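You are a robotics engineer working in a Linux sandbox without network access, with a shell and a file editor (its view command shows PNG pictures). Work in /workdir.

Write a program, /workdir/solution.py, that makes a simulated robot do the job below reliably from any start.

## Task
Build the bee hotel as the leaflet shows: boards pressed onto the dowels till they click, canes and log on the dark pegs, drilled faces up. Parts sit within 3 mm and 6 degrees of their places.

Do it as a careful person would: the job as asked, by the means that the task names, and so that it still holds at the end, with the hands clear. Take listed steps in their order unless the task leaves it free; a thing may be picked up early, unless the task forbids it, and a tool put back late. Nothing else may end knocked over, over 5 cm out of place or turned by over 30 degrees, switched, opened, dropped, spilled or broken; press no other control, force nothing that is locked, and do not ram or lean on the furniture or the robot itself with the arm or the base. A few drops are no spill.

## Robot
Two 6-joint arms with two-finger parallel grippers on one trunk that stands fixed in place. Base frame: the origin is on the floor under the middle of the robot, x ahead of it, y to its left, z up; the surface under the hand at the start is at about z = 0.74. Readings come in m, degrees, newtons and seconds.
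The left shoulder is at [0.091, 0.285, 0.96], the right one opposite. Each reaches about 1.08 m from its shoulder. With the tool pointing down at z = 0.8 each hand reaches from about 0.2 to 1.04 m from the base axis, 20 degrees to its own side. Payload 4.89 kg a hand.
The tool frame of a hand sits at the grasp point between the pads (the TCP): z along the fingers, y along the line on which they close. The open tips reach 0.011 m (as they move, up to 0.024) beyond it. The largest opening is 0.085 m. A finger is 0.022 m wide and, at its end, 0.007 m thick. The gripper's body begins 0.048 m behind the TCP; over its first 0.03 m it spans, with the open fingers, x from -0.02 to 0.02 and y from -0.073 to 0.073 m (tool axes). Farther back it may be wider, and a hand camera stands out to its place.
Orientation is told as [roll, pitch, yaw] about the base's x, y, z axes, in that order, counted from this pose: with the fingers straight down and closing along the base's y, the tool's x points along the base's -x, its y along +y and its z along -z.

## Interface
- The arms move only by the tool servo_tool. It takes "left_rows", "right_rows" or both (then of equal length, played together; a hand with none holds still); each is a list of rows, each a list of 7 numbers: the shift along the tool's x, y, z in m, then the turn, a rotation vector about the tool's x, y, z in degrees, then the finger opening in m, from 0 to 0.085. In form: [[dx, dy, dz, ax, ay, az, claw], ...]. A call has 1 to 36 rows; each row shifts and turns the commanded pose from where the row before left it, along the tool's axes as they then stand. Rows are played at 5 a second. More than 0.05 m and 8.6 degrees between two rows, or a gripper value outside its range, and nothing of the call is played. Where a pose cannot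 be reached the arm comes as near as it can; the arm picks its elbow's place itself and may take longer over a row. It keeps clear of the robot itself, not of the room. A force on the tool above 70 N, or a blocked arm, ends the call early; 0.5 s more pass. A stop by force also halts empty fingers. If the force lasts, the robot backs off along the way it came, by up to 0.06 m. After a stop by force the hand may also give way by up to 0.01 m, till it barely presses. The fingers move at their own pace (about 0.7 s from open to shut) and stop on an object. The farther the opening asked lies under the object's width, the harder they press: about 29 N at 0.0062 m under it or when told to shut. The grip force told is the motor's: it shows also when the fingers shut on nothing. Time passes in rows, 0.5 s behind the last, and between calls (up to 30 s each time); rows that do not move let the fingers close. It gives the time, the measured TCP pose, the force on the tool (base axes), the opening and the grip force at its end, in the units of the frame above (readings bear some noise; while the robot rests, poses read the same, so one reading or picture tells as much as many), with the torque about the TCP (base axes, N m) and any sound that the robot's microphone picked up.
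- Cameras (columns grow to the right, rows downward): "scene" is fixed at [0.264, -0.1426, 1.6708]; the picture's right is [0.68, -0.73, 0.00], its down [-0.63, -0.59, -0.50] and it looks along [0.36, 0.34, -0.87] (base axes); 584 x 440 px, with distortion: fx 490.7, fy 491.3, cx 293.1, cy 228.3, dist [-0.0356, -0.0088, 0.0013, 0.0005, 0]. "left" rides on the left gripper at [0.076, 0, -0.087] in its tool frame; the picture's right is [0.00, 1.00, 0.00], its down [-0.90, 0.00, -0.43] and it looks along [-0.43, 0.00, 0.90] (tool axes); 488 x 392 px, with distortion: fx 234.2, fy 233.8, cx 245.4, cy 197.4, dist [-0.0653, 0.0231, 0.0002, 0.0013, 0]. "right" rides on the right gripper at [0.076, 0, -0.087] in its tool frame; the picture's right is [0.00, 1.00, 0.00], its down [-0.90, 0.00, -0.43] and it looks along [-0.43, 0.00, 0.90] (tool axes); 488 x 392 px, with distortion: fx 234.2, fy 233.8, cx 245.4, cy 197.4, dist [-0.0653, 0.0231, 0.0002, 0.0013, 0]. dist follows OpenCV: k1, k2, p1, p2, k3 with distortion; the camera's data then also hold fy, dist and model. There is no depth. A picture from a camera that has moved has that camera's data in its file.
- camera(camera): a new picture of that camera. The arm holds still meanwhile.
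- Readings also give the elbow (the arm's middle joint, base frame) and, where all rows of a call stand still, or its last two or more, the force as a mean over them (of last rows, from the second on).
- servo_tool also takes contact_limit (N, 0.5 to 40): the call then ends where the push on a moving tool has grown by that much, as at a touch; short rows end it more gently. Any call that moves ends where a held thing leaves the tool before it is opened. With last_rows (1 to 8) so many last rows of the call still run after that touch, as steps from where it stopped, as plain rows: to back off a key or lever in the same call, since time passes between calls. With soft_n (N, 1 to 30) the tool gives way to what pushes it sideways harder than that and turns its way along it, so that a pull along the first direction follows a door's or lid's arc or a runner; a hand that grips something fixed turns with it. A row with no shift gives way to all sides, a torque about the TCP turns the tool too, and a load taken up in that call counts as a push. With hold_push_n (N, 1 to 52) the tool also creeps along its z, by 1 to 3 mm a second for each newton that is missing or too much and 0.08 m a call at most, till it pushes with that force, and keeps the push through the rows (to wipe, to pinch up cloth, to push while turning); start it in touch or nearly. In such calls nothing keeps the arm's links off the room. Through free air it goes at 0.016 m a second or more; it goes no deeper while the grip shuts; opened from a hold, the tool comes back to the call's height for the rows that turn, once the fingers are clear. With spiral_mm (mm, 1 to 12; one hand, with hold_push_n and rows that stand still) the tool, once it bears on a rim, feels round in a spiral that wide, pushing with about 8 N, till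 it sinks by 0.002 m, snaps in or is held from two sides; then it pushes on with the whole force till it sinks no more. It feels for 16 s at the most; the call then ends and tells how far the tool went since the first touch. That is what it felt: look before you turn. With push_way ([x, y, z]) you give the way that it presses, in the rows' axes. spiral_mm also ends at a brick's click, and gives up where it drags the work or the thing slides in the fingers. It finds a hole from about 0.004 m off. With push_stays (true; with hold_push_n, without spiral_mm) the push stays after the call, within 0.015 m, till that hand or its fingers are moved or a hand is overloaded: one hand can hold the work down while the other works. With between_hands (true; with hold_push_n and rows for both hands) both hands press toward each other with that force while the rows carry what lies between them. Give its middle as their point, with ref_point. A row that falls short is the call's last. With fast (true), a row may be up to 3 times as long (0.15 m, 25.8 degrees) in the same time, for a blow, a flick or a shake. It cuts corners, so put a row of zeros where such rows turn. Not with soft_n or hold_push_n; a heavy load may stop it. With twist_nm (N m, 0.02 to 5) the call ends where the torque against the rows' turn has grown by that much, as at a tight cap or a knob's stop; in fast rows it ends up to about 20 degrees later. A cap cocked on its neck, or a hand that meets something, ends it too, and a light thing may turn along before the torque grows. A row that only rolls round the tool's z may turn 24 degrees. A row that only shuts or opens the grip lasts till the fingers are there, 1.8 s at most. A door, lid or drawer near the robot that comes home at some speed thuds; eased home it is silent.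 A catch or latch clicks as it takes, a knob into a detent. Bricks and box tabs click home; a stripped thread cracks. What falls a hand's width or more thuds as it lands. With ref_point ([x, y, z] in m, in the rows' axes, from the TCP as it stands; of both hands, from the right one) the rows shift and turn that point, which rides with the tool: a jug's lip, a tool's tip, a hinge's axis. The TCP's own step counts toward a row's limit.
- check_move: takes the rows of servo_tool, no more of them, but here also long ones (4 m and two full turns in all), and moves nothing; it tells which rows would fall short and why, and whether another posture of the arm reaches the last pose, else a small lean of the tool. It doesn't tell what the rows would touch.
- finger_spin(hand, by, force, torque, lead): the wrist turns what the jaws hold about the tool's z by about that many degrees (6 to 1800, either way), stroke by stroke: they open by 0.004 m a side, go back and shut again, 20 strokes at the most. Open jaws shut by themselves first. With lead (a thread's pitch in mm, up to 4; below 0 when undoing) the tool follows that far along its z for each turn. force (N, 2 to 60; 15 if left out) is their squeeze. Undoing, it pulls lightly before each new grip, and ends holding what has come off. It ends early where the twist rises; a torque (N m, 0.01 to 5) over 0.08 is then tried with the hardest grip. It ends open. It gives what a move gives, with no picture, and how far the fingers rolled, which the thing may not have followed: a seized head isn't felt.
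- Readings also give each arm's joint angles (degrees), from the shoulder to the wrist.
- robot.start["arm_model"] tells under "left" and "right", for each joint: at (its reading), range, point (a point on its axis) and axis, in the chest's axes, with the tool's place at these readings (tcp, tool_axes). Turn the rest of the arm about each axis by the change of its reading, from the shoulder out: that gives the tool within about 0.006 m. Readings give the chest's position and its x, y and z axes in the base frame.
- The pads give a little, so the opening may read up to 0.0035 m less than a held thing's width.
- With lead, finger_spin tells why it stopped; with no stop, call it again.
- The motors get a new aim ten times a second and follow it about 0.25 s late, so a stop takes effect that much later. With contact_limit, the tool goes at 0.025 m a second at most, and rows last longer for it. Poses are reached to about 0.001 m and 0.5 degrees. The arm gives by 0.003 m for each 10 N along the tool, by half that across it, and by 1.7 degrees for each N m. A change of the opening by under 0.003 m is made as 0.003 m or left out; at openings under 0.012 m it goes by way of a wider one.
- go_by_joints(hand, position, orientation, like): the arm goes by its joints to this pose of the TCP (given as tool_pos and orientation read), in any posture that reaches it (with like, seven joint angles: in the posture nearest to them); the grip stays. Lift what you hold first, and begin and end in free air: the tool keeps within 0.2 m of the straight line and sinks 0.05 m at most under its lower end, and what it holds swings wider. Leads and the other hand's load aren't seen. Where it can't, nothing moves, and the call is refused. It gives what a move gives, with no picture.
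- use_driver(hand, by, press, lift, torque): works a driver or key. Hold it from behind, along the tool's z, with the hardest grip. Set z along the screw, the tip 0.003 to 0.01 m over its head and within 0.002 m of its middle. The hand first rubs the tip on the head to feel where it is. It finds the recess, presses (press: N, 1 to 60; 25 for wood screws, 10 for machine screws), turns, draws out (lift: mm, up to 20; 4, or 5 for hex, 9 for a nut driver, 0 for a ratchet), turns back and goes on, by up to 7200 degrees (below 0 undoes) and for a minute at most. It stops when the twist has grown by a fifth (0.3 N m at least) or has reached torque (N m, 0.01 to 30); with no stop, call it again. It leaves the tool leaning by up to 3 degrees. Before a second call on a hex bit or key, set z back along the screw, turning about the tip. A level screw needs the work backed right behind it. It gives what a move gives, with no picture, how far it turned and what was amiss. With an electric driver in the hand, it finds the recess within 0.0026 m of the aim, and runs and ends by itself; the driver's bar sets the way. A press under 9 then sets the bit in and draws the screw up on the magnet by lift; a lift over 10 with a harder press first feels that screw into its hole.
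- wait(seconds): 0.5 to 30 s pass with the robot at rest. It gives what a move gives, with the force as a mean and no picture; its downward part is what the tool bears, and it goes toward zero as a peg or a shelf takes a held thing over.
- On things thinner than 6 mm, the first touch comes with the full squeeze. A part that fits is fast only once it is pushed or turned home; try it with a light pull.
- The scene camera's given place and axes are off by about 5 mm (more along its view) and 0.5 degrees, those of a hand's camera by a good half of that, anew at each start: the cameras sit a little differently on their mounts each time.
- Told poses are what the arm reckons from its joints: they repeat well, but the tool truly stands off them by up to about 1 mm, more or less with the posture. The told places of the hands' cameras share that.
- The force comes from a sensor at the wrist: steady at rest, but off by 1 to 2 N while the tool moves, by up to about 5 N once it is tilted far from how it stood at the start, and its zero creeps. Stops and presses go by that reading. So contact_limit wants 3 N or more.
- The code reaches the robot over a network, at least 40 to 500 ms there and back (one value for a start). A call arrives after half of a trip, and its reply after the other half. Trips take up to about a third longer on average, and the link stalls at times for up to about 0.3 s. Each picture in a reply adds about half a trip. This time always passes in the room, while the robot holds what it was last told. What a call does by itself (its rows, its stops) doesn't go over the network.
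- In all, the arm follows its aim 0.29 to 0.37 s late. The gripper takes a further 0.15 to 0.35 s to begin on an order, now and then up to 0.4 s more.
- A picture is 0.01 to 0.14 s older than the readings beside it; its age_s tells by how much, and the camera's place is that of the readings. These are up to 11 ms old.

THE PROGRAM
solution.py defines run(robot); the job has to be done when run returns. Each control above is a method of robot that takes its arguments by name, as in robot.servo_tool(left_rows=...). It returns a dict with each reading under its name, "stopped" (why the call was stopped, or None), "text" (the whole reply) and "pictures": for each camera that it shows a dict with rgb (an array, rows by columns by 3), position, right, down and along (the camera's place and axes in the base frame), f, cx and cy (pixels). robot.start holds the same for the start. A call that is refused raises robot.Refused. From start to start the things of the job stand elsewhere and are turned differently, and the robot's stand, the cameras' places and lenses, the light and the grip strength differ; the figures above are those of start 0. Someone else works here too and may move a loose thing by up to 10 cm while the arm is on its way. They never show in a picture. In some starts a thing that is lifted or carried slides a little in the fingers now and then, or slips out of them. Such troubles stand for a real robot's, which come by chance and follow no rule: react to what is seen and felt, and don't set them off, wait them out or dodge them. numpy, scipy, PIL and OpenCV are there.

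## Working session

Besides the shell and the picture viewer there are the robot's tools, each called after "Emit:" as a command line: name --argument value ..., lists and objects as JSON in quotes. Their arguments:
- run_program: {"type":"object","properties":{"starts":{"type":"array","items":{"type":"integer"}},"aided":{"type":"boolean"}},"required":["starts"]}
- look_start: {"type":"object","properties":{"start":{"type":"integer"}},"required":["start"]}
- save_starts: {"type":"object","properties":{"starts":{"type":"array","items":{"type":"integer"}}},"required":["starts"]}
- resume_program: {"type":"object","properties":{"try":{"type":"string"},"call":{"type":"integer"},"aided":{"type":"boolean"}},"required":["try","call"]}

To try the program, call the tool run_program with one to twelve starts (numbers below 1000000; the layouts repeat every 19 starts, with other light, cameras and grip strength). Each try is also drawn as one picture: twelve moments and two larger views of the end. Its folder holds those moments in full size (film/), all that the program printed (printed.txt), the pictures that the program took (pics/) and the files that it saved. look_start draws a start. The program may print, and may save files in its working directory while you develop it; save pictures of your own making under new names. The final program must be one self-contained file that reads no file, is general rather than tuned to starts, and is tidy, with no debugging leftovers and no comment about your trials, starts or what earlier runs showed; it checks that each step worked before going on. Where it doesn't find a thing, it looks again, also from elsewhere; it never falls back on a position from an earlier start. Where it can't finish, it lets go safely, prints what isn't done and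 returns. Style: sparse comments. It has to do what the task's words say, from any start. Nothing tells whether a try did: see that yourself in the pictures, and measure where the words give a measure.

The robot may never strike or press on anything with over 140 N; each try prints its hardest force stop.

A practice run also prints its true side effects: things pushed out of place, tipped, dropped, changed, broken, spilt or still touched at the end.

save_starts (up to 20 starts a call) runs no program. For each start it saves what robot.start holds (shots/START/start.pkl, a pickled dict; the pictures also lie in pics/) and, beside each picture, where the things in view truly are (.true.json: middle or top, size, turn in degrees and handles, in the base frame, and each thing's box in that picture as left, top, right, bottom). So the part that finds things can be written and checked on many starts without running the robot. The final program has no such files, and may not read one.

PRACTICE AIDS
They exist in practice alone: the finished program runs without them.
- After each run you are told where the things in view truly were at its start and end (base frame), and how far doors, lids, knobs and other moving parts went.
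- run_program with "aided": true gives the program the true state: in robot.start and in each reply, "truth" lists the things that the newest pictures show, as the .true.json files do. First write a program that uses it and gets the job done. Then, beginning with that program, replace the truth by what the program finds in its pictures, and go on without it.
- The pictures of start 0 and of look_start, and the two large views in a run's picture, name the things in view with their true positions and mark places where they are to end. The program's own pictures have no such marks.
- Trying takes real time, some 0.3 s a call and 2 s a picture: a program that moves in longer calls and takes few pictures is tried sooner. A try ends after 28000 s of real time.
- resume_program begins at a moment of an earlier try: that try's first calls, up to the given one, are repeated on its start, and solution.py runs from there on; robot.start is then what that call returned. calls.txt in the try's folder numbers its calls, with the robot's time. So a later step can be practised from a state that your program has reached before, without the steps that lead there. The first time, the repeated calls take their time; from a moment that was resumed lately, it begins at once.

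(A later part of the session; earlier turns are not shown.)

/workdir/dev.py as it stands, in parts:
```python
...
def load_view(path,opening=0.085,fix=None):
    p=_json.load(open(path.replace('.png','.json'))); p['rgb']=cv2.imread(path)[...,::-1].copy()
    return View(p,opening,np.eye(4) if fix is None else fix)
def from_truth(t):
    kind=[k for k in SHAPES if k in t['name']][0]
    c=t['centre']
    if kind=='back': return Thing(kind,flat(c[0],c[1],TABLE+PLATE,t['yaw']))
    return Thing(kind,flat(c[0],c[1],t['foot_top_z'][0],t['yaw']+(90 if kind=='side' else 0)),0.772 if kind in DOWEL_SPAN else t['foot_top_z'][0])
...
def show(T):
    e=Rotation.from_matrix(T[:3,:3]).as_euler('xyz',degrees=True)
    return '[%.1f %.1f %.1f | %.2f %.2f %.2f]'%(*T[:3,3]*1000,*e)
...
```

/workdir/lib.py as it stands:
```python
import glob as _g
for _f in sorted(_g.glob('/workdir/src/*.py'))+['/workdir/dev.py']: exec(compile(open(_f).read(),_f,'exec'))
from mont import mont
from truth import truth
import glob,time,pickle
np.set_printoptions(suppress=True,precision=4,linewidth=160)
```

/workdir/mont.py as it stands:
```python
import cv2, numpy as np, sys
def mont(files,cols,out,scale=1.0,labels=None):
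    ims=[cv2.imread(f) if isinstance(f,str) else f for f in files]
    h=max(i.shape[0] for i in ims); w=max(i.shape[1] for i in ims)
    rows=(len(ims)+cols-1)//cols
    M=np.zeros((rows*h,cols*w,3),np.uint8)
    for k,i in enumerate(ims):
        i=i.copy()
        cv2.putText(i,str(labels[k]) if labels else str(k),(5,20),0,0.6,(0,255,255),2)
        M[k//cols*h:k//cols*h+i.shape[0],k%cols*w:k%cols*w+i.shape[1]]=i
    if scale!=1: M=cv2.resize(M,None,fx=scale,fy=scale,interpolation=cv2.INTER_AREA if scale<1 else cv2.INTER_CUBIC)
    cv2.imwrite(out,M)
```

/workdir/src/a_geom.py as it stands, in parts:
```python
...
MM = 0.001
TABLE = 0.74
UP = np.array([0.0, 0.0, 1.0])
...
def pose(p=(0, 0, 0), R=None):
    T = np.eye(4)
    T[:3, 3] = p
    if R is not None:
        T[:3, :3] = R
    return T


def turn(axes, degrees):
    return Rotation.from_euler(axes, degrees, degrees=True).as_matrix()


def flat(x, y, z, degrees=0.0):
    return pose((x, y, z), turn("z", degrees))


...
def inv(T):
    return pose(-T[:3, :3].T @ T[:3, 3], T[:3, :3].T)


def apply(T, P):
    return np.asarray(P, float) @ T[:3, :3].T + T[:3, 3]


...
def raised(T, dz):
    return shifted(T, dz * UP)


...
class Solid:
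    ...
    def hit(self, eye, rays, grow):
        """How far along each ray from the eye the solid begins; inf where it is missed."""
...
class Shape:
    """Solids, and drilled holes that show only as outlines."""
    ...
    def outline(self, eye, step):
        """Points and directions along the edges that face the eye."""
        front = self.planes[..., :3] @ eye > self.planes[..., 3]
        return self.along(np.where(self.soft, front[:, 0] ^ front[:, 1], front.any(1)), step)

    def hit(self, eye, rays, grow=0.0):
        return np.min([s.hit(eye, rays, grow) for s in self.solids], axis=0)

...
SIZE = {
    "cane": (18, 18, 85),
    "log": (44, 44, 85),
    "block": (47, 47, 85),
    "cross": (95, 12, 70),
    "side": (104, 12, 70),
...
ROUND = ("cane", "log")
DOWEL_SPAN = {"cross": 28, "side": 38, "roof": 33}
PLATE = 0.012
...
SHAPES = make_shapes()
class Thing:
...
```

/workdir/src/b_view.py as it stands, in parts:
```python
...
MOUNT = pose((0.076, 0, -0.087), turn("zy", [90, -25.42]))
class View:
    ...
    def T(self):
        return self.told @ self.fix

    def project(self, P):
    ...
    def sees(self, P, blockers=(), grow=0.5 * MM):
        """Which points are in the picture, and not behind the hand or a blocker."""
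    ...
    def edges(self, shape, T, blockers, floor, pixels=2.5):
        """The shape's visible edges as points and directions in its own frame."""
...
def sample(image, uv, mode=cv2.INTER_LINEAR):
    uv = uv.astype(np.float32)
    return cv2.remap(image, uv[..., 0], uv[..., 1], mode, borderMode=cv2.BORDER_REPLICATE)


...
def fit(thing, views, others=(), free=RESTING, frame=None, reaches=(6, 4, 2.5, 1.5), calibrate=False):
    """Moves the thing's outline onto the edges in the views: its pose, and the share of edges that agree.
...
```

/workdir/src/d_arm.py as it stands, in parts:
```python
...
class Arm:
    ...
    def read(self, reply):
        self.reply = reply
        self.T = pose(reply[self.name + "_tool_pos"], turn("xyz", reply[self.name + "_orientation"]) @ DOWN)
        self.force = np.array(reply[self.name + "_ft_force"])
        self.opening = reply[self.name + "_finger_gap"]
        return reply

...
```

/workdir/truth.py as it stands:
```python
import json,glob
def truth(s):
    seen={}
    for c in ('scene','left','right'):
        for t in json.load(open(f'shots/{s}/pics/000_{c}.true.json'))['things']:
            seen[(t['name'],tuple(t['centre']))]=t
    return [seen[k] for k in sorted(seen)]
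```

View /workdir/tmp/a.png

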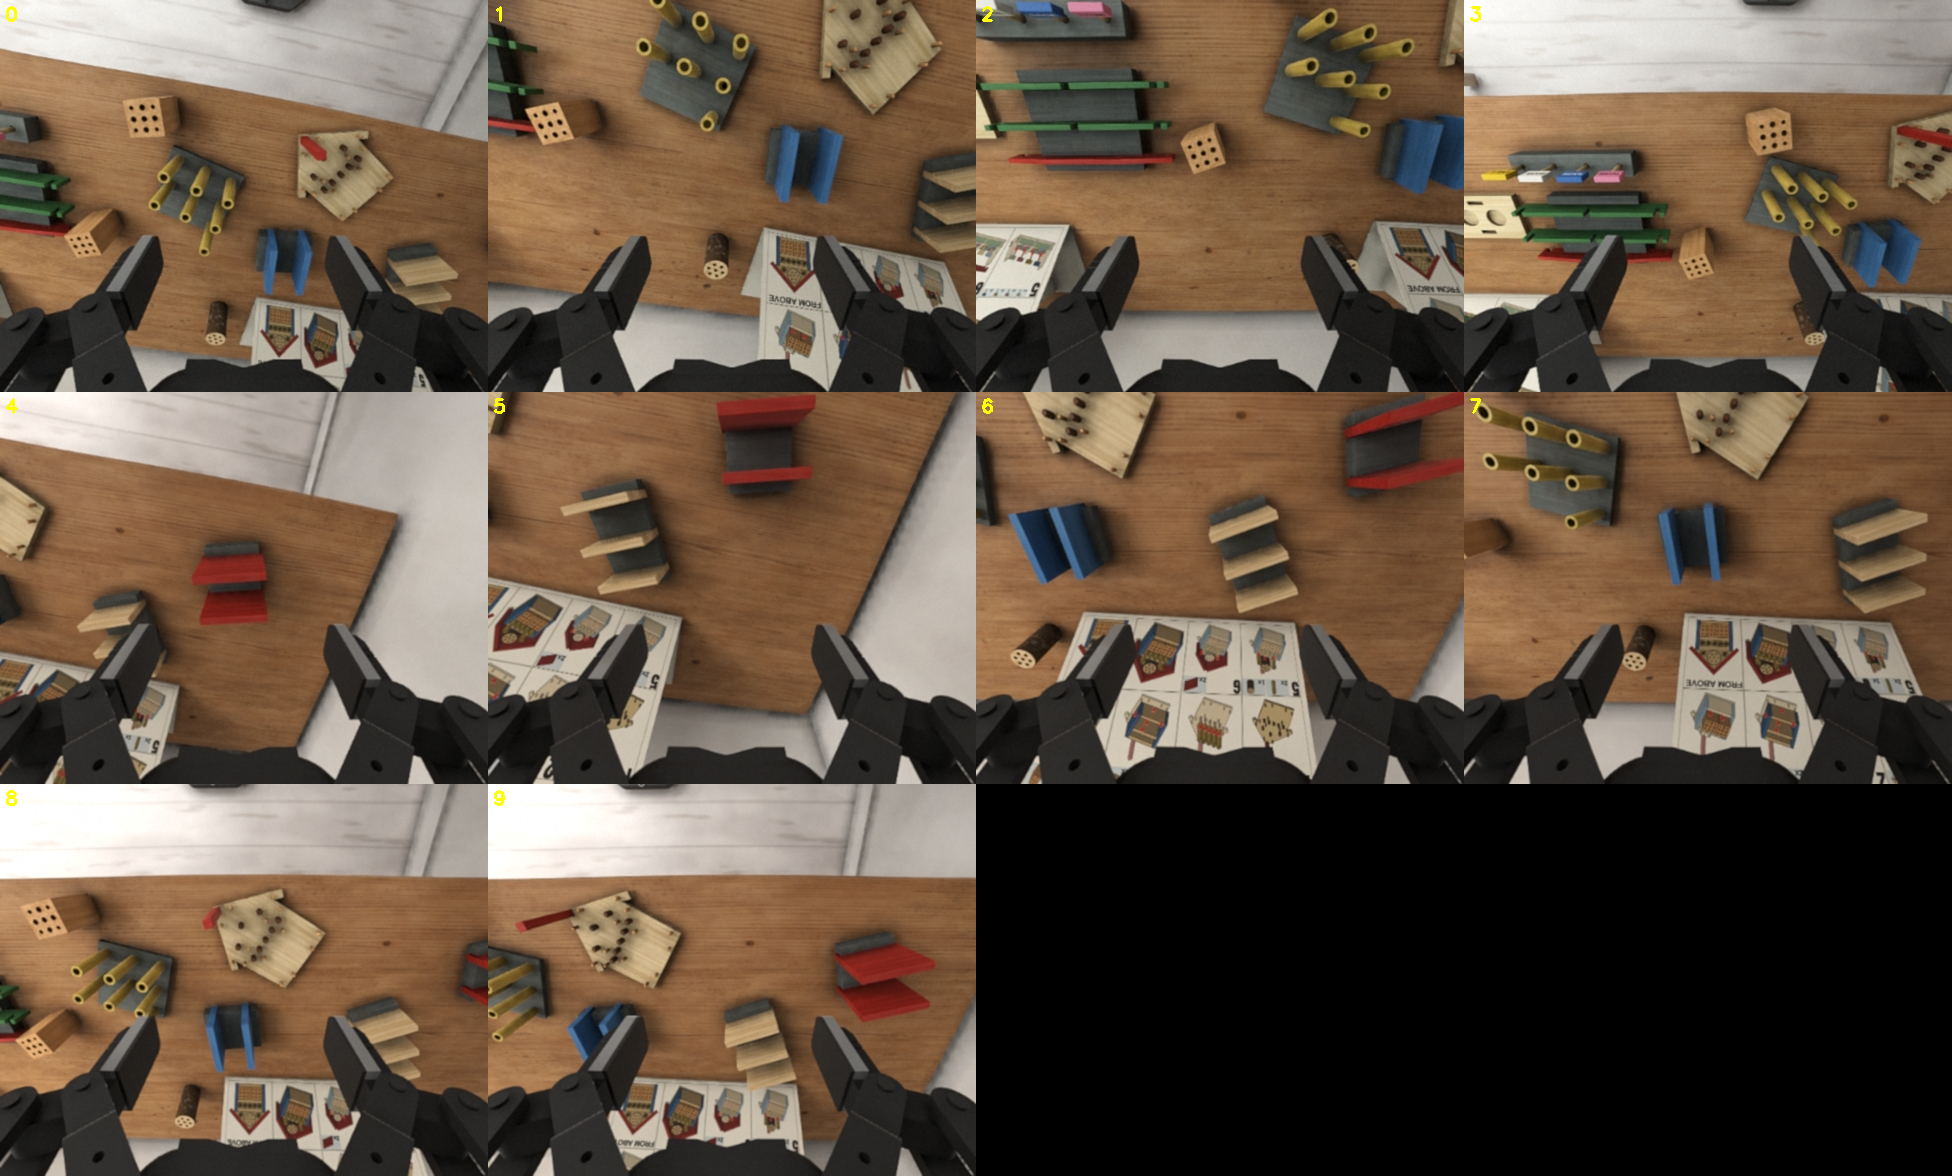

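```bash
cd /workdir && cat > t6.py <<'E'
from lib import *
import collections
def table_colour(v):
    g=np.mgrid[0.55:1.0:0.01,-0.3:0.65:0.01].reshape(2,-1).T
    P=np.c_[g,np.full(len(g),TABLE)]
    P=P[v.sees(P)]
    c=sample(v.rgb,v.project(P)[None])[0]
    return np.median(c,0)
for s in range(1,7):
    th=[from_truth(t) for t in truth(s)]
    V=[load_view(f) for f in sorted(glob.glob(f'runs/010_start{s}/pics/0[0-9][0-9]_*.png'))[3:]]
    st=collections.defaultdict(list)
    tc=[table_colour(v) for v in V]
    print(s,np.array(tc).round()[[0,2,4,7]].tolist())
    for v,c in zip(V,tc):
        for t in th:
            if t.kind=='back': L=np.array([[x,y,0] for x in (-30,0,30) for y in (-70,-55,-40)])*MM
            elif t.kind in DOWEL_SPAN: L=np.array([[x,0,SIZE[t.kind][2]] for x in (-30,-15,0,15,30)])*MM
            elif t.kind=='cane': L=np.array([[7.3*np.cos(a),7.3*np.sin(a),85] for a in np.arange(8)*.785])*MM
            else: L=np.array([[x,y,85] for x in range(-14,15,3) for y in range(-14,15,3)])*MM
            P=apply(t.T,L)
            if v.sees(P,[(o.shape,o.T) for o in th if o is not t]).all():
                px=sample(v.rgb,v.project(P)[None])[0]
                px=px[np.argsort(px.sum(1))[int(len(px)*0.7)]]
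                st[t.kind].append(np.log(px/c))
    for k,a in st.items():
        a=np.array(a); b=np.c_[a[:,1],a[:,0]-a[:,1],a[:,2]-a[:,1]]
        print('   ',k,len(a),np.median(b,0).round(2),b.std(0).round(2))
E
python3 t6.py
```

```text
1 [[97.0, 70.0, 46.0], [110.0, 80.0, 54.0], [114.0, 85.0, 58.0], [126.0, 96.0, 66.0]]
    cane 26 [ 0.36 -0.17 -0.15] [0.11 0.05 0.17]
    block 9 [ 0.44 -0.06 -0.01] [0.1  0.02 0.03]
    log 6 [ 0.56 -0.18  0.12] [0.07 0.02 0.01]
    side 14 [ 0.2  -0.82  0.74] [0.11 0.03 0.02]
    back 8 [ 0.62 -0.21  0.14] [0.08 0.02 0.01]
    cross 13 [ 0.61 -0.19  0.13] [0.05 0.01 0.01]
    roof 7 [-0.64  0.74  0.21] [0.01 0.02 0.02]
2 [[116.0, 84.0, 55.0], [116.0, 87.0, 60.0], [110.0, 77.0, 49.0], [110.0, 78.0, 52.0]]
    cane 27 [ 0.46 -0.16 -0.23] [0.19 0.05 0.14]
    cross 19 [ 0.58 -0.2   0.14] [0.12 0.04 0.05]
    block 9 [ 0.49 -0.06  0.01] [0.1  0.02 0.03]
    log 3 [ 0.67 -0.19  0.16] [0.07 0.02 0.02]
    side 14 [ 0.22 -0.81  0.73] [0.09 0.04 0.02]
    back 7 [ 0.63 -0.21  0.13] [0.08 0.02 0.02]
    roof 6 [-0.71  0.75  0.18] [0.08 0.07 0.04]
3 [[116.0, 86.0, 59.0], [124.0, 91.0, 64.0], [125.0, 86.0, 56.0], [155.0, 113.0, 76.0]]
    back 8 [ 0.58 -0.2   0.13] [0.08 0.02 0.02]
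    cane 27 [ 0.45 -0.16 -0.14] [0.22 0.06 0.1 ]
    block 9 [ 0.41 -0.05  0.01] [0.09 0.03 0.04]
    log 3 [ 0.65 -0.18  0.13] [0.07 0.02 0.02]
    side 11 [ 0.12 -0.8   0.71] [0.06 0.15 0.07]
    cross 11 [ 0.55 -0.16  0.1 ] [0.06 0.01 0.02]
    roof 6 [-0.71  0.76  0.21] [0.06 0.07 0.04]
4 [[121.0, 88.0, 58.0], [110.0, 80.0, 55.0], [129.0, 88.0, 58.0], [118.0, 83.0, 55.0]]
    back 6 [ 0.61 -0.21  0.14] [0.05 0.01 0.01]
    cane 28 [ 0.2  -0.13 -0.21] [0.11 0.06 0.15]
    cross 14 [ 0.46 -0.18  0.13] [0.09 0.03 0.03]
    block 8 [ 0.57 -0.08  0.03] [0.06 0.02 0.05]
    side 13 [ 0.15 -0.78  0.72] [0.08 0.06 0.03]
    log 2 [ 0.63 -0.17  0.12] [0.01 0.01 0.  ]
    roof 6 [-0.64  0.7   0.21] [0.07 0.07 0.05]
5 [[111.0, 82.0, 55.0], [112.0, 82.0, 57.0], [118.0, 85.0, 56.0], [118.0, 87.0, 59.0]]
    back 8 [ 0.53 -0.19  0.13] [0.09 0.02 0.02]
    cane 27 [ 0.13 -0.15 -0.1 ] [0.19 0.09 0.18]
    block 6 [ 0.43 -0.06 -0.  ] [0.09 0.01 0.02]
    log 5 [ 0.72 -0.2   0.13] [0.03 0.01 0.02]
    side 14 [ 0.16 -0.7   0.69] [0.16 0.16 0.13]
    cross 13 [ 0.55 -0.17  0.1 ] [0.05 0.01 0.01]
    roof 5 [-0.69  0.8   0.26] [0.3  0.26 0.1 ]
6 [[140.0, 100.0, 66.0], [149.0, 109.0, 75.0], [108.0, 76.0, 51.0], [119.0, 86.0, 59.0]]
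    back 3 [ 0.63 -0.2   0.14] [0.02 0.   0.01]
    cane 26 [ 0.33 -0.13 -0.1 ] [0.23 0.08 0.08]
    cross 14 [ 0.5  -0.17  0.12] [0.09 0.01 0.02]
    block 6 [ 0.49 -0.04  0.  ] [0.09 0.02 0.04]
    log 3 [ 0.66 -0.16  0.13] [0.05 0.02 0.04]
    side 14 [ 0.17 -0.77  0.69] [0.08 0.1  0.06]
    roof 7 [-0.73  0.8   0.18] [0.07 0.06 0.05]
```

```bash
cd /workdir && cat > src/c_detect.py <<'E'


# ---------------------------------------------------------------- finding things

CELL = 1.5 * MM
BENCH = np.array([[0.42, -0.42], [1.14, 0.8]])

# Brightness, redness and blueness against the table's, as logarithms.
COLOURS = {
    "back": (0.58, -0.19, 0.13),
    "cross": (0.55, -0.19, 0.13),
    "log": (0.62, -0.18, 0.13),
    "block": (0.47, -0.06, 0.01),
    "side": (0.17, -0.78, 0.72),
    "roof": (-0.69, 0.76, 0.21),
    "cane": (0.4, -0.16, -0.22),
}
TONES = np.array([[0, 1, 0], [1, -1, 0], [0, -1, 1]], np.float32).T


def grid(area, z, cell):
    x, y = np.mgrid[area[0, 0]:area[1, 0]:cell, area[0, 1]:area[1, 1]:cell]
    return np.stack([x, y, np.full(x.shape, z)], -1)


def tones(view):
    """The picture in colours relative to the table's, and a mask of what the hand leaves free."""
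    P = grid(BENCH + [[0.1], [-0.12]], TABLE, 0.01).reshape(-1, 3)
    image = np.log(view.rgb + 4) @ TONES
    table = np.median(sample(image, view.project(P[view.sees(P)])[None])[0], 0)
    mask = np.ones(image.shape[:2], np.float32)
    for solid in view.hand.solids:
        P = solid.corners[solid.edges[:, :2]]
        P = (P[:, :1] + np.linspace(0, 1, 12)[:, None] * (P[:, 1:] - P[:, :1])).reshape(-1, 3)
        uv = view.project(apply(view.tool, P[apply(inv(MOUNT), P)[:, 2] > 0.02]))
        cv2.fillConvexPoly(mask, cv2.convexHull(uv.astype(np.int32)), 0)
    return image - table, cv2.erode(mask, np.ones((9, 9)), borderValue=0)


def likeness(image, colour):
    spread = np.array([0.35, 0.08, 0.08]) + np.array([0, 0.22, 0.22]) * np.hypot(*colour[1:])
    return np.exp(-0.5 * (((image - colour) / spread) ** 2).sum(-1)).astype(np.float32)


def level(views, area, z):
    """Each view's tones laid onto a level plane, with the weight of its cells."""
    P = grid(area, z, CELL)
    for view in views:
        image, mask = tones(view)
        uv = view.project(P)
        weight = cv2.remap(mask, uv.astype(np.float32), None, cv2.INTER_NEAREST)
        yield sample(image, uv), (weight * (0.35 / np.linalg.norm(P - view.T[:3, 3], axis=2)) ** 3).astype(np.float32)


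def candidates(kind, views, area, lie, colour, count):
    """Poses at which the thing's outline from above, and its colour, best fit the views."""
    shape = SHAPES[kind]
    base = pose(R=lie) @ pose(-shape.middle * [0, 0, kind != "back"])
    base = raised(base, -apply(base, shape.corners)[:, 2].min())
    P, D = shape.outline(apply(inv(base), 50 * UP), 0.5 * MM)
    P, D = apply(base, P), D @ lie.T
    z = np.median(P[:, 2])
    on = (np.abs(P[:, 2] - z) < 2 * MM) & (np.abs(D[:, 2]) < 0.1)
    P, D = P[on], D[on]
    return P, D, z, base
E
cat > t7.py <<'E'
from lib import *
s=4
V=[load_view(f) for f in sorted(glob.glob(f'runs/010_start{s}/pics/0[0-9][0-9]_*.png'))[3:]]
t0=time.time(); im,m=tones(V[1]); print(time.time()-t0)
out=[(V[1].rgb[...,::-1]*(0.3+0.7*m[...,None])+60*(1-m[...,None])).astype(np.uint8)]
for k in ('cross','block','side','roof','cane'):
    out.append(cv2.cvtColor((likeness(im,np.array(COLOURS[k]))*255).astype(np.uint8),cv2.COLOR_GRAY2BGR))
mont(out,3,'tmp/a.png')
E
python3 t7.py
```

```text
0.02145695686340332
```

View /workdir/tmp/a.png

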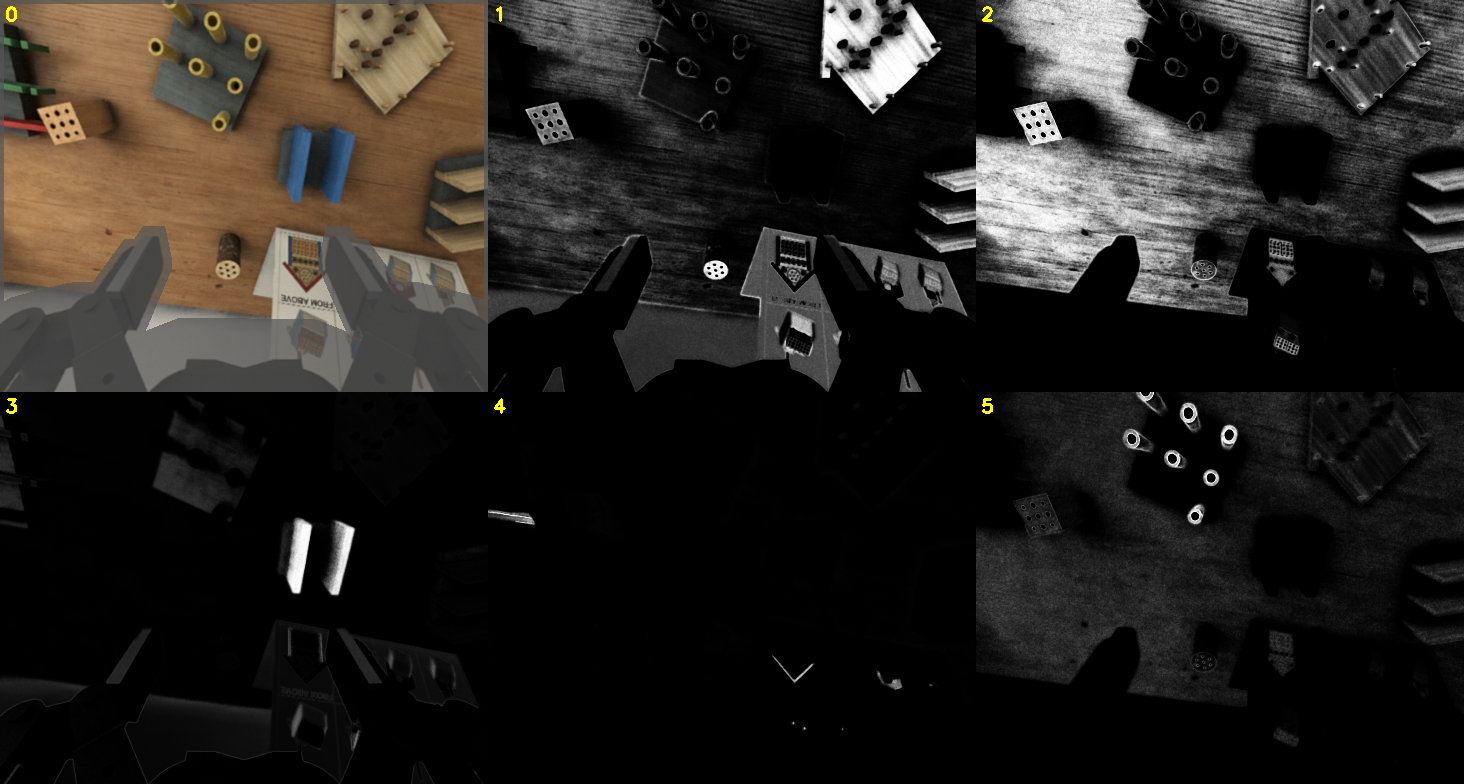

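```bash
cd /workdir && cat > src/c_detect.py <<'E'


# ---------------------------------------------------------------- finding things

CELL = 1.5 * MM
BENCH = np.array([[0.42, -0.42], [1.14, 0.8]])
TONES = np.array([[0, 1, 0], [1, -1, 0], [0, -1, 1]], np.float32).T

# Brightness, redness and blueness against the table's, as logarithms.
COLOURS = {
    "back": (0.58, -0.19, 0.13),
    "cross": (0.55, -0.19, 0.13),
    "log": (0.62, -0.18, 0.13),
    "block": (0.47, -0.06, 0.01),
    "side": (0.17, -0.78, 0.72),
    "roof": (-0.69, 0.76, 0.21),
    "cane": (0.4, -0.16, -0.22),
}

# The height of each kind's foot where it is laid out, and the height up to which its rack hides it.
STORED = {"back": (TABLE + PLATE, TABLE), "cane": (0.752, 0.752), "log": (TABLE, TABLE), "block": (TABLE, TABLE)}
STORED.update({kind: (0.748, 0.772) for kind in DOWEL_SPAN})


def grid(area, z, cell):
    x, y = np.mgrid[area[0, 0]:area[1, 0]:cell, area[0, 1]:area[1, 1]:cell]
    return np.stack([x, y, np.full(x.shape, z)], -1)


@functools.lru_cache(16)
def tones(view):
    """The picture in colours relative to the table's, and a mask of what the hand leaves free."""
    P = grid(BENCH + [[0.1], [-0.12]], TABLE, 0.01).reshape(-1, 3)
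    image = np.log(view.rgb + 4) @ TONES
    table = np.median(sample(image, view.project(P[view.sees(P)])[None])[0], 0)
    mask = np.ones(image.shape[:2], np.float32)
    for solid in view.hand.solids:
        P = solid.corners[solid.edges[:, :2]]
        P = (P[:, :1] + np.linspace(0, 1, 12)[:, None] * (P[:, 1:] - P[:, :1])).reshape(-1, 3)
        uv = view.project(apply(view.tool, P[apply(inv(MOUNT), P)[:, 2] > 0.02]))
        cv2.fillConvexPoly(mask, cv2.convexHull(uv.astype(np.int32)), 0)
    return image - table, cv2.erode(mask, np.ones((7, 7)), borderValue=0)


def likeness(image, colour):
    spread = np.array([0.4, 0.07, 0.07]) + np.array([0, 0.25, 0.25]) * np.hypot(*colour[1:])
    return np.exp(-0.5 * (((image - colour) / spread) ** 2).sum(-1)).astype(np.float32)


def level(view, area, z):
    """The view's tones laid onto a level plane, and how well it sees each cell."""
    P = grid(area, z, CELL)
    image, mask = tones(view)
    uv = view.project(P).astype(np.float32)
    nearness = (0.35 / np.linalg.norm(P - view.T[:3, 3], axis=2)).astype(np.float32)
    return sample(image, uv), cv2.remap(mask, uv, None, cv2.INTER_NEAREST) * nearness**3


def evidence(views, area, z, colour):
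    """Maps over a level plane, as means of the views: edge directions at doubled angles, and likeness in colour."""
    total, weights = 0, 0.1
    for view in views:
        image, weight = level(view, area, z)
        gx, gy = (cv2.Sobel(image, -1, *d) * [1, 2, 2] / 8 for d in ((0, 1), (1, 0)))
        xx, xy, yy = (gx * gx).sum(2), (gx * gy).sum(2), (gy * gy).sum(2)
        scale = xx + yy + 0.07**2
        total = total + weight * np.stack([(xx - yy) / scale, 2 * xy / scale, likeness(image, colour)])
        weights = weights + weight
    return [cv2.GaussianBlur(m.astype(np.float32), (0, 0), 0.7) for m in total / weights]


def correlate(image, P, values):
    """The mean of values times the image at the offsets P, for every cell."""
    cells = np.round(P[:, :2] / CELL).astype(int)
    half = np.abs(cells).max()
    kernel = np.zeros((2 * half + 1,) * 2, np.float32)
    np.add.at(kernel, tuple((cells + half).T), values / len(P))
    return cv2.filter2D(image, -1, kernel, borderType=cv2.BORDER_CONSTANT)


def candidates(kind, rest, colour, views, area, count):
    """The poses, moved and turned on the level from rest, whose outline and colour from above fit the views best."""
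    shape = SHAPES[kind]
    eye = apply(inv(rest), 50 * UP)
    P, D = shape.outline(eye, 0.5 * MM)
    P, D = apply(rest, P), D @ rest[:3, :3].T
    z = np.median(P[:, 2])
    on = (np.abs(P[:, 2] - z) < 2 * MM) & (np.abs(D[:, 2]) < 0.1)
    P, across = P[on], 2 * np.arctan2(D[on, 0], -D[on, 1])
    face = grid(np.array([[-1, -1], [1, 1]]) * shape.radius * 2, z - MM, CELL).reshape(-1, 3)
    face = face[np.isfinite(shape.hit(eye, apply(inv(rest), face) - eye, -MM))]
    cos, sin, like = evidence(views, area, z, colour)
    upright = rest[2, 2] > 0.9
    span = 360 if kind == "back" else 1 if upright and kind in ROUND else 90 if upright and kind == "block" else 180
    best, turns = np.zeros_like(like), np.zeros_like(like)
    for degrees in np.arange(0, span, 4):
        R, double = turn("z", degrees), across + 2 * np.radians(degrees)
        edges = correlate(cos, P @ R.T, np.cos(double)) + correlate(sin, P @ R.T, np.sin(double))
        score = edges * correlate(like, face @ R.T, np.ones(len(face)))
        turns[score > best] = degrees
        best = np.maximum(best, score)
    peaks = np.argwhere((best == cv2.dilate(best, np.ones((11, 11)))) & (best > 0.02))
    peaks = sorted(map(tuple, peaks), key=lambda p: -best[p])[:count]
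    return [(float(best[p]), flat(*(area[0] + np.array(p) * CELL), 0, turns[p]) @ rest) for p in peaks]
E
cat > t8.py <<'E'
from lib import *
import sys
N={'back':1,'cane':7,'log':1,'block':2,'cross':3,'side':2,'roof':2}
for s in map(int,sys.argv[1:]):
    th=[from_truth(t) for t in truth(s)]
    V=[load_view(f) for f in sorted(glob.glob(f'runs/01[01]_start{s}/pics/0[0-9][0-9]_*.png'))[3:]]
    print('start',s); t0=time.time()
    for k in N:
        line=''
        for G,area in ((V[:4],np.array([[0.42,-0.42],[1.14,0.2]])),(V[4:],np.array([[0.42,-0.1],[1.14,0.8]]))):
            for sc,T in candidates(k,pose((0,0,STORED[k][0])),COLOURS[k],G,area,N[k]+2):
                t=Thing(k,T,STORED[k][1]); T,sh=fit(t,G,reaches=(4,3,2))
                d=min(np.linalg.norm(o.T[:2,3]-T[:2,3]) for o in th if o.kind==k)*1000
                line+=' %.2f/%.2f%s'%(sc,sh,'*%.0f'%d if d<10 else '')
            line+=' |'
        print('  %-5s'%k,line)
    print(time.time()-t0)
E
python3 t8.py 1 2 4 6
```

```text
start 1Traceback (most recent call last):
  File "/workdir/t8.py", line 11, in <module>
    for sc,T in candidates(k,pose((0,0,STORED[k][0])),COLOURS[k],G,area,N[k]+2):
                ~~~~~~~~~~^^^^^^^^^^^^^^^^^^^^^^^^^^^^^^^^^^^^^^^^^^^^^^^^^^^^^
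  File "/workdir/src/c_detect.py", line 98, in candidates
    edges = correlate(cos, P @ R.T, np.cos(double)) + correlate(sin, P @ R.T, np.sin(double))
            ~~~~~~~~~^^^^^^^^^^^^^^^^^^^^^^^^^^^^^^
  File "/workdir/src/c_detect.py", line 75, in correlate
    half = np.abs(cells).max()
    return umr_maximum(a, axis, None, out, keepdims, initial, where)
ValueError: zero-size array to reduction operation maximum which has no identity
```

```bash
cd /workdir && python3 - <<'E'
s=open('src/c_detect.py').read()
s=s.replace("    z = np.median(P[:, 2])\n","    z = np.bincount(np.round(P[:, 2] / MM).astype(int)).argmax() * MM\n")
open('src/c_detect.py','w').write(s)
E
python3 t8.py 1 2 4 6
```

```text
start 1
  back   0.03/0.21 0.03/0.38 0.03/0.36 | 0.12/0.34 0.11/0.39*8 0.11/0.30 |
  cane   0.35/0.78*4 0.31/0.75*4 0.31/0.75 0.31/0.75*4 0.30/0.80*4 0.30/0.69*5 0.28/0.73 0.06/0.43 0.06/0.21 | 0.31/0.79 0.27/0.63*3 0.27/0.76*4 0.22/0.72*4 0.21/0.69*4 0.06/0.39 0.06/0.37 0.05/0.36 0.05/0.51 |
  log    0.08/0.30 0.08/0.31 0.07/0.56 | 0.54/0.84*2 0.09/0.24 0.09/0.63 |
  block  0.34/0.71*5 0.25/0.83*5 0.20/0.41*10 0.16/0.38 | 0.40/0.74*3 0.35/0.84*4 0.20/0.40 0.19/0.39 |
  cross  0.13/0.35 0.13/0.49 0.12/0.51 0.12/0.53 0.11/0.50 | 0.61/0.89*2 0.60/0.88*3 0.42/0.70*2 0.14/0.33 0.14/0.30 |
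  side   0.51/0.79*5 0.49/0.86*4 0.06/0.45 0.06/0.26 | 0.71/0.85*3 0.71/0.94*3 0.07/0.33 0.07/0.36 |
  roof   0.26/0.40 0.07/0.42 0.06/0.39 0.02/0.42 | 0.68/0.88*3 0.64/0.86*3 0.10/0.34 0.09/0.46 |
78.64510369300842
start 2
  back   0.05/0.21 0.05/0.44 0.05/0.37*8 | 0.09/0.38 0.09/0.34 0.09/0.36 |
  cane   0.27/0.73*3 0.26/0.73*3 0.24/0.77 0.24/0.69*4 0.24/0.68*3 0.24/0.62 0.23/0.54*4 0.05/0.35 0.05/0.30 | 0.06/0.47 0.06/0.63*1 0.06/0.62*3 0.05/0.70 0.03/0.37 0.03/0.54 0.03/0.52 0.03/0.66 0.03/0.45 |
  log    0.48/0.79*2 0.11/0.33 0.10/0.40 | 0.28/0.78*3 0.09/0.46 0.08/0.30 |
  block  0.28/0.68*3 0.23/0.74*1 0.13/0.34 0.13/0.36 | 0.34/0.73*2 0.23/0.50 0.15/0.45 0.15/0.42 |
  cross  0.14/0.33 0.14/0.39 0.12/0.50 0.12/0.51 0.12/0.51 | 0.50/0.94*2 0.49/0.96*2 0.45/0.78*3 0.10/0.35 0.10/0.49 |
  side   0.55/0.57*1 0.52/0.68*0 0.05/0.20 0.05/0.36 | 0.65/0.90*2 0.63/0.84*3 0.06/0.53 0.06/0.77 |
  roof   0.21/0.35 0.18/0.31 0.18/0.33 0.18/0.34 | 0.50/0.93*2 0.44/0.83*3 0.20/0.45 0.18/0.40 |
77.48834776878357
start 4
  back   0.08/0.40 0.07/0.30 0.06/0.30*10 | 0.12/0.35 0.12/0.30 0.12/0.28 |
  cane   0.33/0.82*3 0.33/0.81*4 0.31/0.75 0.31/0.84*4 0.30/0.84*4 0.29/0.84*4 0.29/0.76 0.06/0.54 0.05/0.34 | 0.25/0.76 0.25/0.87*6 0.21/0.76*5 0.21/0.83*6 0.19/0.83*6 0.05/0.45 0.03/0.44 0.03/0.57 0.03/0.36 |
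  log    0.44/0.93*5 0.15/0.36 0.10/0.35 | 0.38/0.98*6 0.10/0.26 0.10/0.24 |
  block  0.43/0.79*5 0.38/0.60*4 0.22/0.45 0.22/0.44*9 | 0.06/0.40 0.05/0.51 0.05/0.41 0.05/0.41 |
  cross  0.26/0.52 0.25/0.47 0.15/0.30 0.14/0.36 0.13/0.53 | 0.44/0.77*5 0.42/0.80*6 0.36/0.81*5 0.19/0.49 0.17/0.41 |
  side   0.47/0.88*4 0.44/0.72*4 0.06/0.31 0.06/0.51 | 0.69/0.93*6 0.67/0.90*5 0.06/0.47 0.06/0.37 |
  roof   0.23/0.42 0.11/0.39 0.11/0.45 0.10/0.33 | 0.71/0.96*5 0.63/0.92*5 0.17/0.26 0.12/0.44 |
77.42148923873901
start 6
  back   0.06/0.42 0.05/0.36 0.05/0.42 | 0.13/0.39 0.12/0.30 0.11/0.36 |
  cane   0.17/0.58*1 0.17/0.72 0.15/0.73*3 0.14/0.62*3 0.12/0.55*3 0.12/0.68 0.12/0.67*2 0.06/0.43 0.06/0.50 | 0.19/0.87*5 0.05/0.57 0.04/0.40 0.04/0.55 0.04/0.56 0.04/0.53 0.03/0.55 0.03/0.46 0.03/0.49 |
  log    0.34/0.54*4 0.14/0.44 0.13/0.42 | 0.20/0.94*3 0.12/0.37 0.10/0.43 |
  block  0.27/0.58*2 0.27/0.66*3 0.20/0.50 0.13/0.51 | 0.42/0.72*4 0.21/0.48 0.20/0.46*9 0.20/0.54 |
  cross  0.24/0.73 0.22/0.55 0.21/0.56 0.18/0.59 0.13/0.56 | 0.46/0.89*3 0.42/0.92*4 0.40/0.80*3 0.13/0.45 0.12/0.56 |
  side   0.48/0.49*4 0.44/0.66*5 0.05/0.52 0.05/0.66 | 0.69/0.95*5 0.69/0.98*4 0.10/0.40 0.06/0.38 |
  roof   0.18/0.40 0.15/0.47 0.14/0.43 0.10/0.56 | 0.65/0.91*3 0.50/0.93*3 0.20/0.50 0.15/0.44 |
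78.96362900733948
```

```bash
cd /workdir && python3 - <<'E'
s=open('src/c_detect.py').read()
s=s.replace("""    shape = SHAPES[kind]
    eye = apply(inv(rest), 50 * UP)""","""    shape = Shape(SHAPES[kind].solids[:1], SHAPES[kind].holes)
    eye = apply(inv(rest), 50 * UP)""")
open('src/c_detect.py','w').write(s)
E
python3 -m cProfile -s tottime t8.py 4 | head -40
```

```text
start 4
  back   0.14/0.29 0.12/0.30 0.12/0.30 | 0.19/0.35 0.18/0.27 0.18/0.35 |
  cane   0.33/0.82*3 0.33/0.81*4 0.31/0.75 0.31/0.84*4 0.30/0.84*4 0.29/0.84*4 0.29/0.76 0.06/0.54 0.05/0.34 | 0.25/0.76 0.25/0.87*6 0.21/0.76*5 0.21/0.83*6 0.19/0.83*6 0.05/0.45 0.03/0.44 0.03/0.57 0.03/0.36 |
  log    0.44/0.93*5 0.15/0.36 0.10/0.35 | 0.38/0.98*6 0.10/0.26 0.10/0.24 |
  block  0.43/0.79*5 0.38/0.60*4 0.22/0.45 0.22/0.44*9 | 0.06/0.40 0.05/0.51 0.05/0.41 0.05/0.41 |
  cross  0.26/0.52 0.25/0.47 0.15/0.30 0.14/0.36 0.13/0.53 | 0.44/0.77*5 0.42/0.80*6 0.36/0.81*5 0.19/0.49 0.17/0.41 |
  side   0.47/0.88*4 0.44/0.72*4 0.06/0.31 0.06/0.51 | 0.69/0.93*6 0.67/0.90*5 0.06/0.47 0.06/0.37 |
  roof   0.23/0.42 0.11/0.39 0.11/0.45 0.10/0.33 | 0.71/0.96*5 0.63/0.92*5 0.17/0.26 0.12/0.44 |
86.45343470573425
         2055079 function calls (2040351 primitive calls) in 87.316 seconds

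   Ordered by: internal time

   ncalls  tottime  percall  cumtime  percall filename:lineno(function)
     1500   73.903    0.049   73.903    0.049 {filter2D}
    14316    3.425    0.000    3.670    0.000 b_view.py:25(project)
    52763    2.157    0.000    2.157    0.000 {method 'reduce' of 'numpy.ufunc' objects}
       14    0.658    0.047   82.546    5.896 c_detect.py:81(candidates)
       14    0.626    0.045    7.494    0.535 c_detect.py:59(evidence)
       70    0.558    0.008    0.925    0.013 c_detect.py:45(likeness)
      210    0.491    0.002    0.594    0.003 c_detect.py:64(<genexpr>)
    17408    0.415    0.000    0.436    0.000 shape_base.py:380(stack)
     9737    0.394    0.000    0.877    0.000 a_geom.py:102(hit)
     2346    0.392    0.000    0.392    0.000 {remap}
    16011    0.285    0.000    0.791    0.000 _linalg.py:2623(norm)
       70    0.267    0.004    4.195    0.060 c_detect.py:50(level)
     9454    0.168    0.000    0.226    0.000 _index_tricks_impl.py:344(__getitem__)
      732    0.149    0.000    0.632    0.001 b_view.py:56(match)
     5928    0.143    0.000    0.475    0.000 numeric.py:1556(cross)
       64    0.120    0.002    3.901    0.061 b_view.py:103(fit)
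    35578    0.119    0.000    0.180    0.000 numeric.py:1420(normalize_axis_tuple)
    16876    0.116    0.000    0.116    0.000 {method 'astype' of 'numpy.ndarray' objects}
     1500    0.111    0.000   74.191    0.049 c_detect.py:72(correlate)
     2928    0.104    0.000    0.979    0.000 b_view.py:77(errors)
      140    0.104    0.001    0.104    0.001 {Sobel}
     1500    0.100    0.000    0.100    0.000 {method 'at' of 'numpy.ufunc' objects}
    64/61    0.087    0.001    0.094    0.002 {built-in method _imp.create_dynamic}
     5856    0.083    0.000    0.690    0.000 b_view.py:99(levers)
    17784    0.079    0.000    0.295    0.000 numeric.py:1482(moveaxis)
    15905    0.078    0.000    0.087    0.000 _methods.py:98(_clip)
```

```bash
cd /workdir && cat > t7.py <<'E'
from lib import *
s=4
V=[load_view(f) for f in sorted(glob.glob(f'runs/010_start{s}/pics/0[0-9][0-9]_*.png'))[3:]]
area=np.array([[0.42,-0.1],[0.9,0.4]])
c,sn,like=evidence(V[4:],area,0.752,COLOURS['back'])
out=[cv2.cvtColor((x.clip(0,1)*255).astype(np.uint8),cv2.COLOR_GRAY2BGR) for x in (np.hypot(c,sn),like)]
t=[from_truth(t) for t in truth(s) if 'back' in t['name']][0]
for p in (apply(t.T,SHAPES['back'].solids[0].corners)[:,:2]-area[0])/CELL: cv2.circle(out[1],(int(p[1]),int(p[0])),2,(0,0,255),-1)
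mont(out,2,'tmp/a.png',2)
print([(a,show(b)) for a,b in candidates('back',pose((0,0,.752)),COLOURS['back'],V[4:],area,3)],show(t.T))
E
python3 t7.py
```

```text
[(0.18872588872909546, '[633.0 156.5 752.0 | 0.00 0.00 152.00]'), (0.1789783239364624, '[618.0 191.0 752.0 | 0.00 0.00 -88.00]'), (0.17868387699127197, '[633.0 168.5 752.0 | 0.00 0.00 -76.00]')] [627.0 146.0 752.0 | 0.00 0.00 150.00]
```

View /workdir/tmp/a.png

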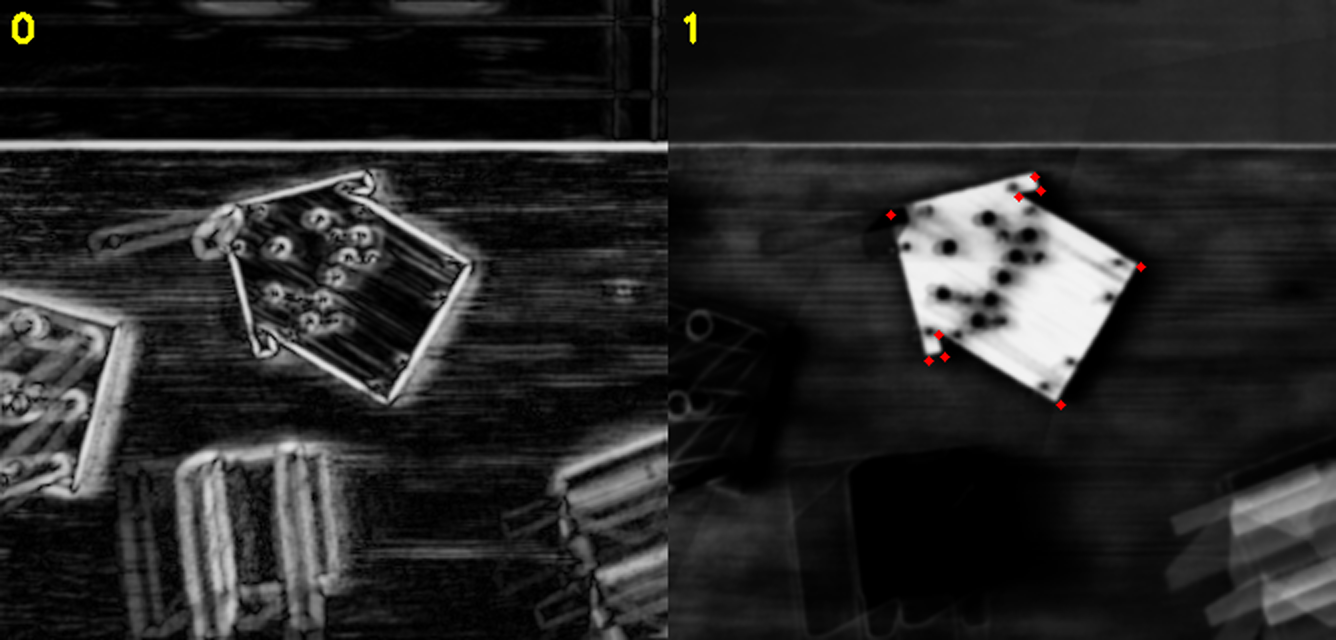

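```bash
cd /workdir && cat > t7.py <<'E'
from lib import *
shape=Shape(SHAPES['back'].solids[:1]); rest=pose((0,0,.752))
eye = apply(inv(rest), 50 * UP)
P, D = shape.outline(eye, 0.5 * MM); print(len(P),P[::100],D[::100])
print(np.round(apply(rest,P)[:,2]/MM).astype(int)[::100])
E
python3 t7.py
```

```text
1378 [[ 0.0602  0.0138 -0.012 ]
 [ 0.0711  0.0029 -0.0051]
 [ 0.06   -0.0696  0.    ]
 [ 0.06   -0.0196  0.    ]
 [ 0.0716  0.0034  0.    ]
 [ 0.0523  0.0387  0.    ]
 [ 0.0169  0.0741  0.    ]
 [-0.0184  0.0726  0.    ]
 [-0.0538  0.0372  0.    ]
 [-0.0701  0.0039  0.    ]
 [-0.06   -0.0218  0.    ]
 [-0.06   -0.0718  0.    ]
 [-0.0287 -0.0905  0.    ]
 [ 0.0213 -0.0905  0.    ]] [[ 0.7071 -0.7071  0.    ]
 [ 0.      0.      1.    ]
 [ 0.      1.      0.    ]
 [ 0.      1.      0.    ]
 [ 0.7071  0.7071  0.    ]
 [-0.7071  0.7071  0.    ]
 [-0.7071  0.7071  0.    ]
 [-0.7071 -0.7071  0.    ]
 [-0.7071 -0.7071  0.    ]
 [ 0.7071  0.7071  0.    ]
 [ 0.     -1.      0.    ]
 [ 0.     -1.      0.    ]
 [ 1.      0.      0.    ]
 [ 1.      0.      0.    ]]
[740 747 752 752 752 752 752 752 752 752 752 752 752 752]
```

```bash
cd /workdir && cat >> t7.py <<'E'
s=4
V=[load_view(f) for f in sorted(glob.glob(f'runs/010_start{s}/pics/0[0-9][0-9]_*.png'))[3:]]
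area=np.array([[0.42,-0.1],[0.9,0.4]])
c,sn,like=evidence(V[4:],area,0.752,COLOURS['back'])
t=[from_truth(t) for t in truth(s) if 'back' in t['name']][0]
on=np.abs(P[:,2])<1e-6; P=P[on]; D=D[on]
for dx in range(-6,3,1):
  row=[]
  for dy in range(-8,3,1):
    W=apply(t.T,P)+[dx*MM,dy*MM,0]; d=D@t.T[:3,:3].T; a=2*np.arctan2(d[:,0],-d[:,1])
    ij=tuple(np.round((W[:,:2]-area[0])/CELL).astype(int).T)
    row.append((c[ij]*np.cos(a)+sn[ij]*np.sin(a)).mean())
  print(np.round(row,2))
E
python3 t7.py | tail -9
```

```text
[0.3  0.35 0.42 0.48 0.52 0.53 0.51 0.45 0.39 0.34 0.3 ]
[0.32 0.39 0.47 0.56 0.62 0.63 0.6  0.53 0.45 0.38 0.31]
[0.31 0.39 0.49 0.59 0.66 0.68 0.65 0.58 0.49 0.4  0.32]
[0.27 0.36 0.46 0.56 0.64 0.67 0.65 0.59 0.5  0.41 0.33]
[0.22 0.29 0.39 0.49 0.57 0.6  0.6  0.55 0.48 0.4  0.34]
[0.18 0.23 0.3  0.39 0.46 0.5  0.51 0.49 0.44 0.38 0.34]
[0.14 0.19 0.24 0.3  0.35 0.4  0.42 0.41 0.39 0.36 0.33]
[0.13 0.16 0.2  0.24 0.28 0.31 0.33 0.33 0.33 0.31 0.3 ]
[0.13 0.16 0.18 0.2  0.23 0.25 0.26 0.27 0.26 0.26 0.26]
```

```bash
cd /workdir && python3 - <<'E'
s=open('src/c_detect.py').read()
s=s[:s.index("def correlate(")]
s+='''def candidates(kind, rest, colour, views, area, count):
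    """The poses, moved and turned on the level from rest, whose outline and colour from above fit the views best."""
    shape = Shape(SHAPES[kind].solids[:1], SHAPES[kind].holes)
    eye = apply(inv(rest), 50 * UP)
    P, D = shape.outline(eye, MM)
    P, D = apply(rest, P), D @ rest[:3, :3].T
    z = np.bincount(np.round(P[:, 2] / MM).astype(int)).argmax() * MM
    on = np.flatnonzero((np.abs(P[:, 2] - z) < 2 * MM) & (np.abs(D[:, 2]) < 0.1))
    on = on[:: len(on) // 60 + 1]
    P, across = P[on], 2 * np.arctan2(D[on, 0], -D[on, 1])
    face = grid(np.array([[-1, -1], [1, 1]]) * shape.radius * 2, z - MM, CELL).reshape(-1, 3)
    face = face[np.isfinite(shape.hit(eye, apply(inv(rest), face) - eye, -MM))]
    face = face[np.random.default_rng(0).permutation(len(face))[:40]]
    cos, sin, like = evidence(views, area, z, colour)
    cells = np.flatnonzero(cv2.blur(like, (13, 13)) > 0.12)

    def around(image, cells, offsets):
        return image.take(cells[:, None] + np.round(offsets[:, :2] / CELL).astype(int) @ [image.shape[1], 1], mode="wrap")

    upright = rest[2, 2] > 0.9
    span = 360 if kind == "back" else 1 if upright and kind in ROUND else 90 if upright and kind == "block" else 180
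    best, turns = np.zeros_like(like), np.zeros_like(like)
    for degrees in np.arange(0, span, 4):
        R, double = turn("z", degrees), across + 2 * np.radians(degrees)
        filled = around(like, cells, face @ R.T).mean(1)
        good = np.argsort(filled)[-6000:]
        edges = around(cos, cells[good], P @ R.T) @ np.cos(double) + around(sin, cells[good], P @ R.T) @ np.sin(double)
        score = filled[good] * edges / len(P)
        better = score > best.flat[cells[good]]
        best.flat[cells[good][better]], turns.flat[cells[good][better]] = score[better], degrees
    peaks = np.argwhere((best == cv2.dilate(best, np.ones((11, 11)))) & (best > 0.02))
    peaks = sorted(map(tuple, peaks), key=lambda p: -best[p])[:count]
    return [(float(best[p]), flat(*(area[0] + np.array(p) * CELL), 0, turns[p]) @ rest) for p in peaks]
'''
open('src/c_detect.py','w').write(s)
E
python3 t8.py 4 6
```

```text
start 4
  back   0.16/0.31 0.14/0.29 0.14/0.32 | 0.21/0.34 0.18/0.29 0.16/0.27 |
  cane   0.36/0.82*3 0.36/0.81*4 0.35/0.75 0.34/0.84*4 0.32/0.84*4 0.31/0.85*4 0.31/0.78 0.06/0.49 0.05/0.35 | 0.27/0.70 0.26/0.87*6 0.23/0.76*5 0.22/0.83*6 0.21/0.83*6 0.04/0.39 0.03/0.40 0.03/0.36 0.02/0.39 |
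  log    0.42/0.93*5 0.16/0.36 0.09/0.35 | 0.36/0.98*6 0.11/0.26 0.10/0.24 |
  block  0.45/0.79*5 0.39/0.60*4 0.19/0.44 0.15/0.44 | 0.06/0.32 0.06/0.40 0.06/0.38 0.06/0.40 |
  cross  0.27/0.52 0.25/0.47 0.19/0.34 0.14/0.42 0.14/0.34 | 0.41/0.77*5 0.39/0.80*6 0.33/0.81*5 0.19/0.49 0.17/0.38 |
  side   0.46/0.88*4 0.44/0.72*4 0.06/0.54 0.06/0.52 | 0.68/0.93*6 0.67/0.90*5 0.06/0.61 0.05/0.35 |
  roof   0.22/0.37 0.12/0.45 0.11/0.41 0.11/0.37 | 0.72/0.96*5 0.63/0.92*5 0.12/0.51 0.12/0.25 |
17.377254247665405
start 6
  back   0.15/0.37 0.14/0.45 0.14/0.35*7 | 0.22/0.38 0.19/0.32 0.18/0.29 |
  cane   0.17/0.72 0.17/0.57*1 0.15/0.73*3 0.15/0.65*3 0.12/0.68 0.12/0.55*3 0.12/0.67*2 0.06/0.46 0.05/0.48 | 0.20/0.87*5 0.05/0.57 0.05/0.40 0.04/0.46 0.04/0.54 0.03/0.32 0.03/0.55 0.03/0.47 0.03/0.47 |
  log    0.35/0.54*4 0.12/0.44 0.12/0.43 | 0.15/0.93*3 0.11/0.37 0.10/0.42 |
  block  0.29/0.58*2 0.27/0.67*3 0.20/0.50 0.11/0.45 | 0.44/0.72*4 0.22/0.48 0.21/0.46*9 0.19/0.58 |
  cross  0.25/0.73 0.21/0.55 0.21/0.55 0.16/0.53 0.16/0.66 | 0.46/0.89*3 0.43/0.92*4 0.40/0.80*3 0.14/0.45 0.12/0.38 |
  side   0.47/0.49*4 0.42/0.66*5 0.06/0.66 0.05/0.65 | 0.68/0.98*4 0.67/0.95*5 0.10/0.40 0.05/0.46 |
  roof   0.17/0.43 0.16/0.51 0.16/0.45 0.16/0.47 | 0.65/0.91*3 0.51/0.93*3 0.14/0.37 0.08/0.39 |
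14.675510883331299
```

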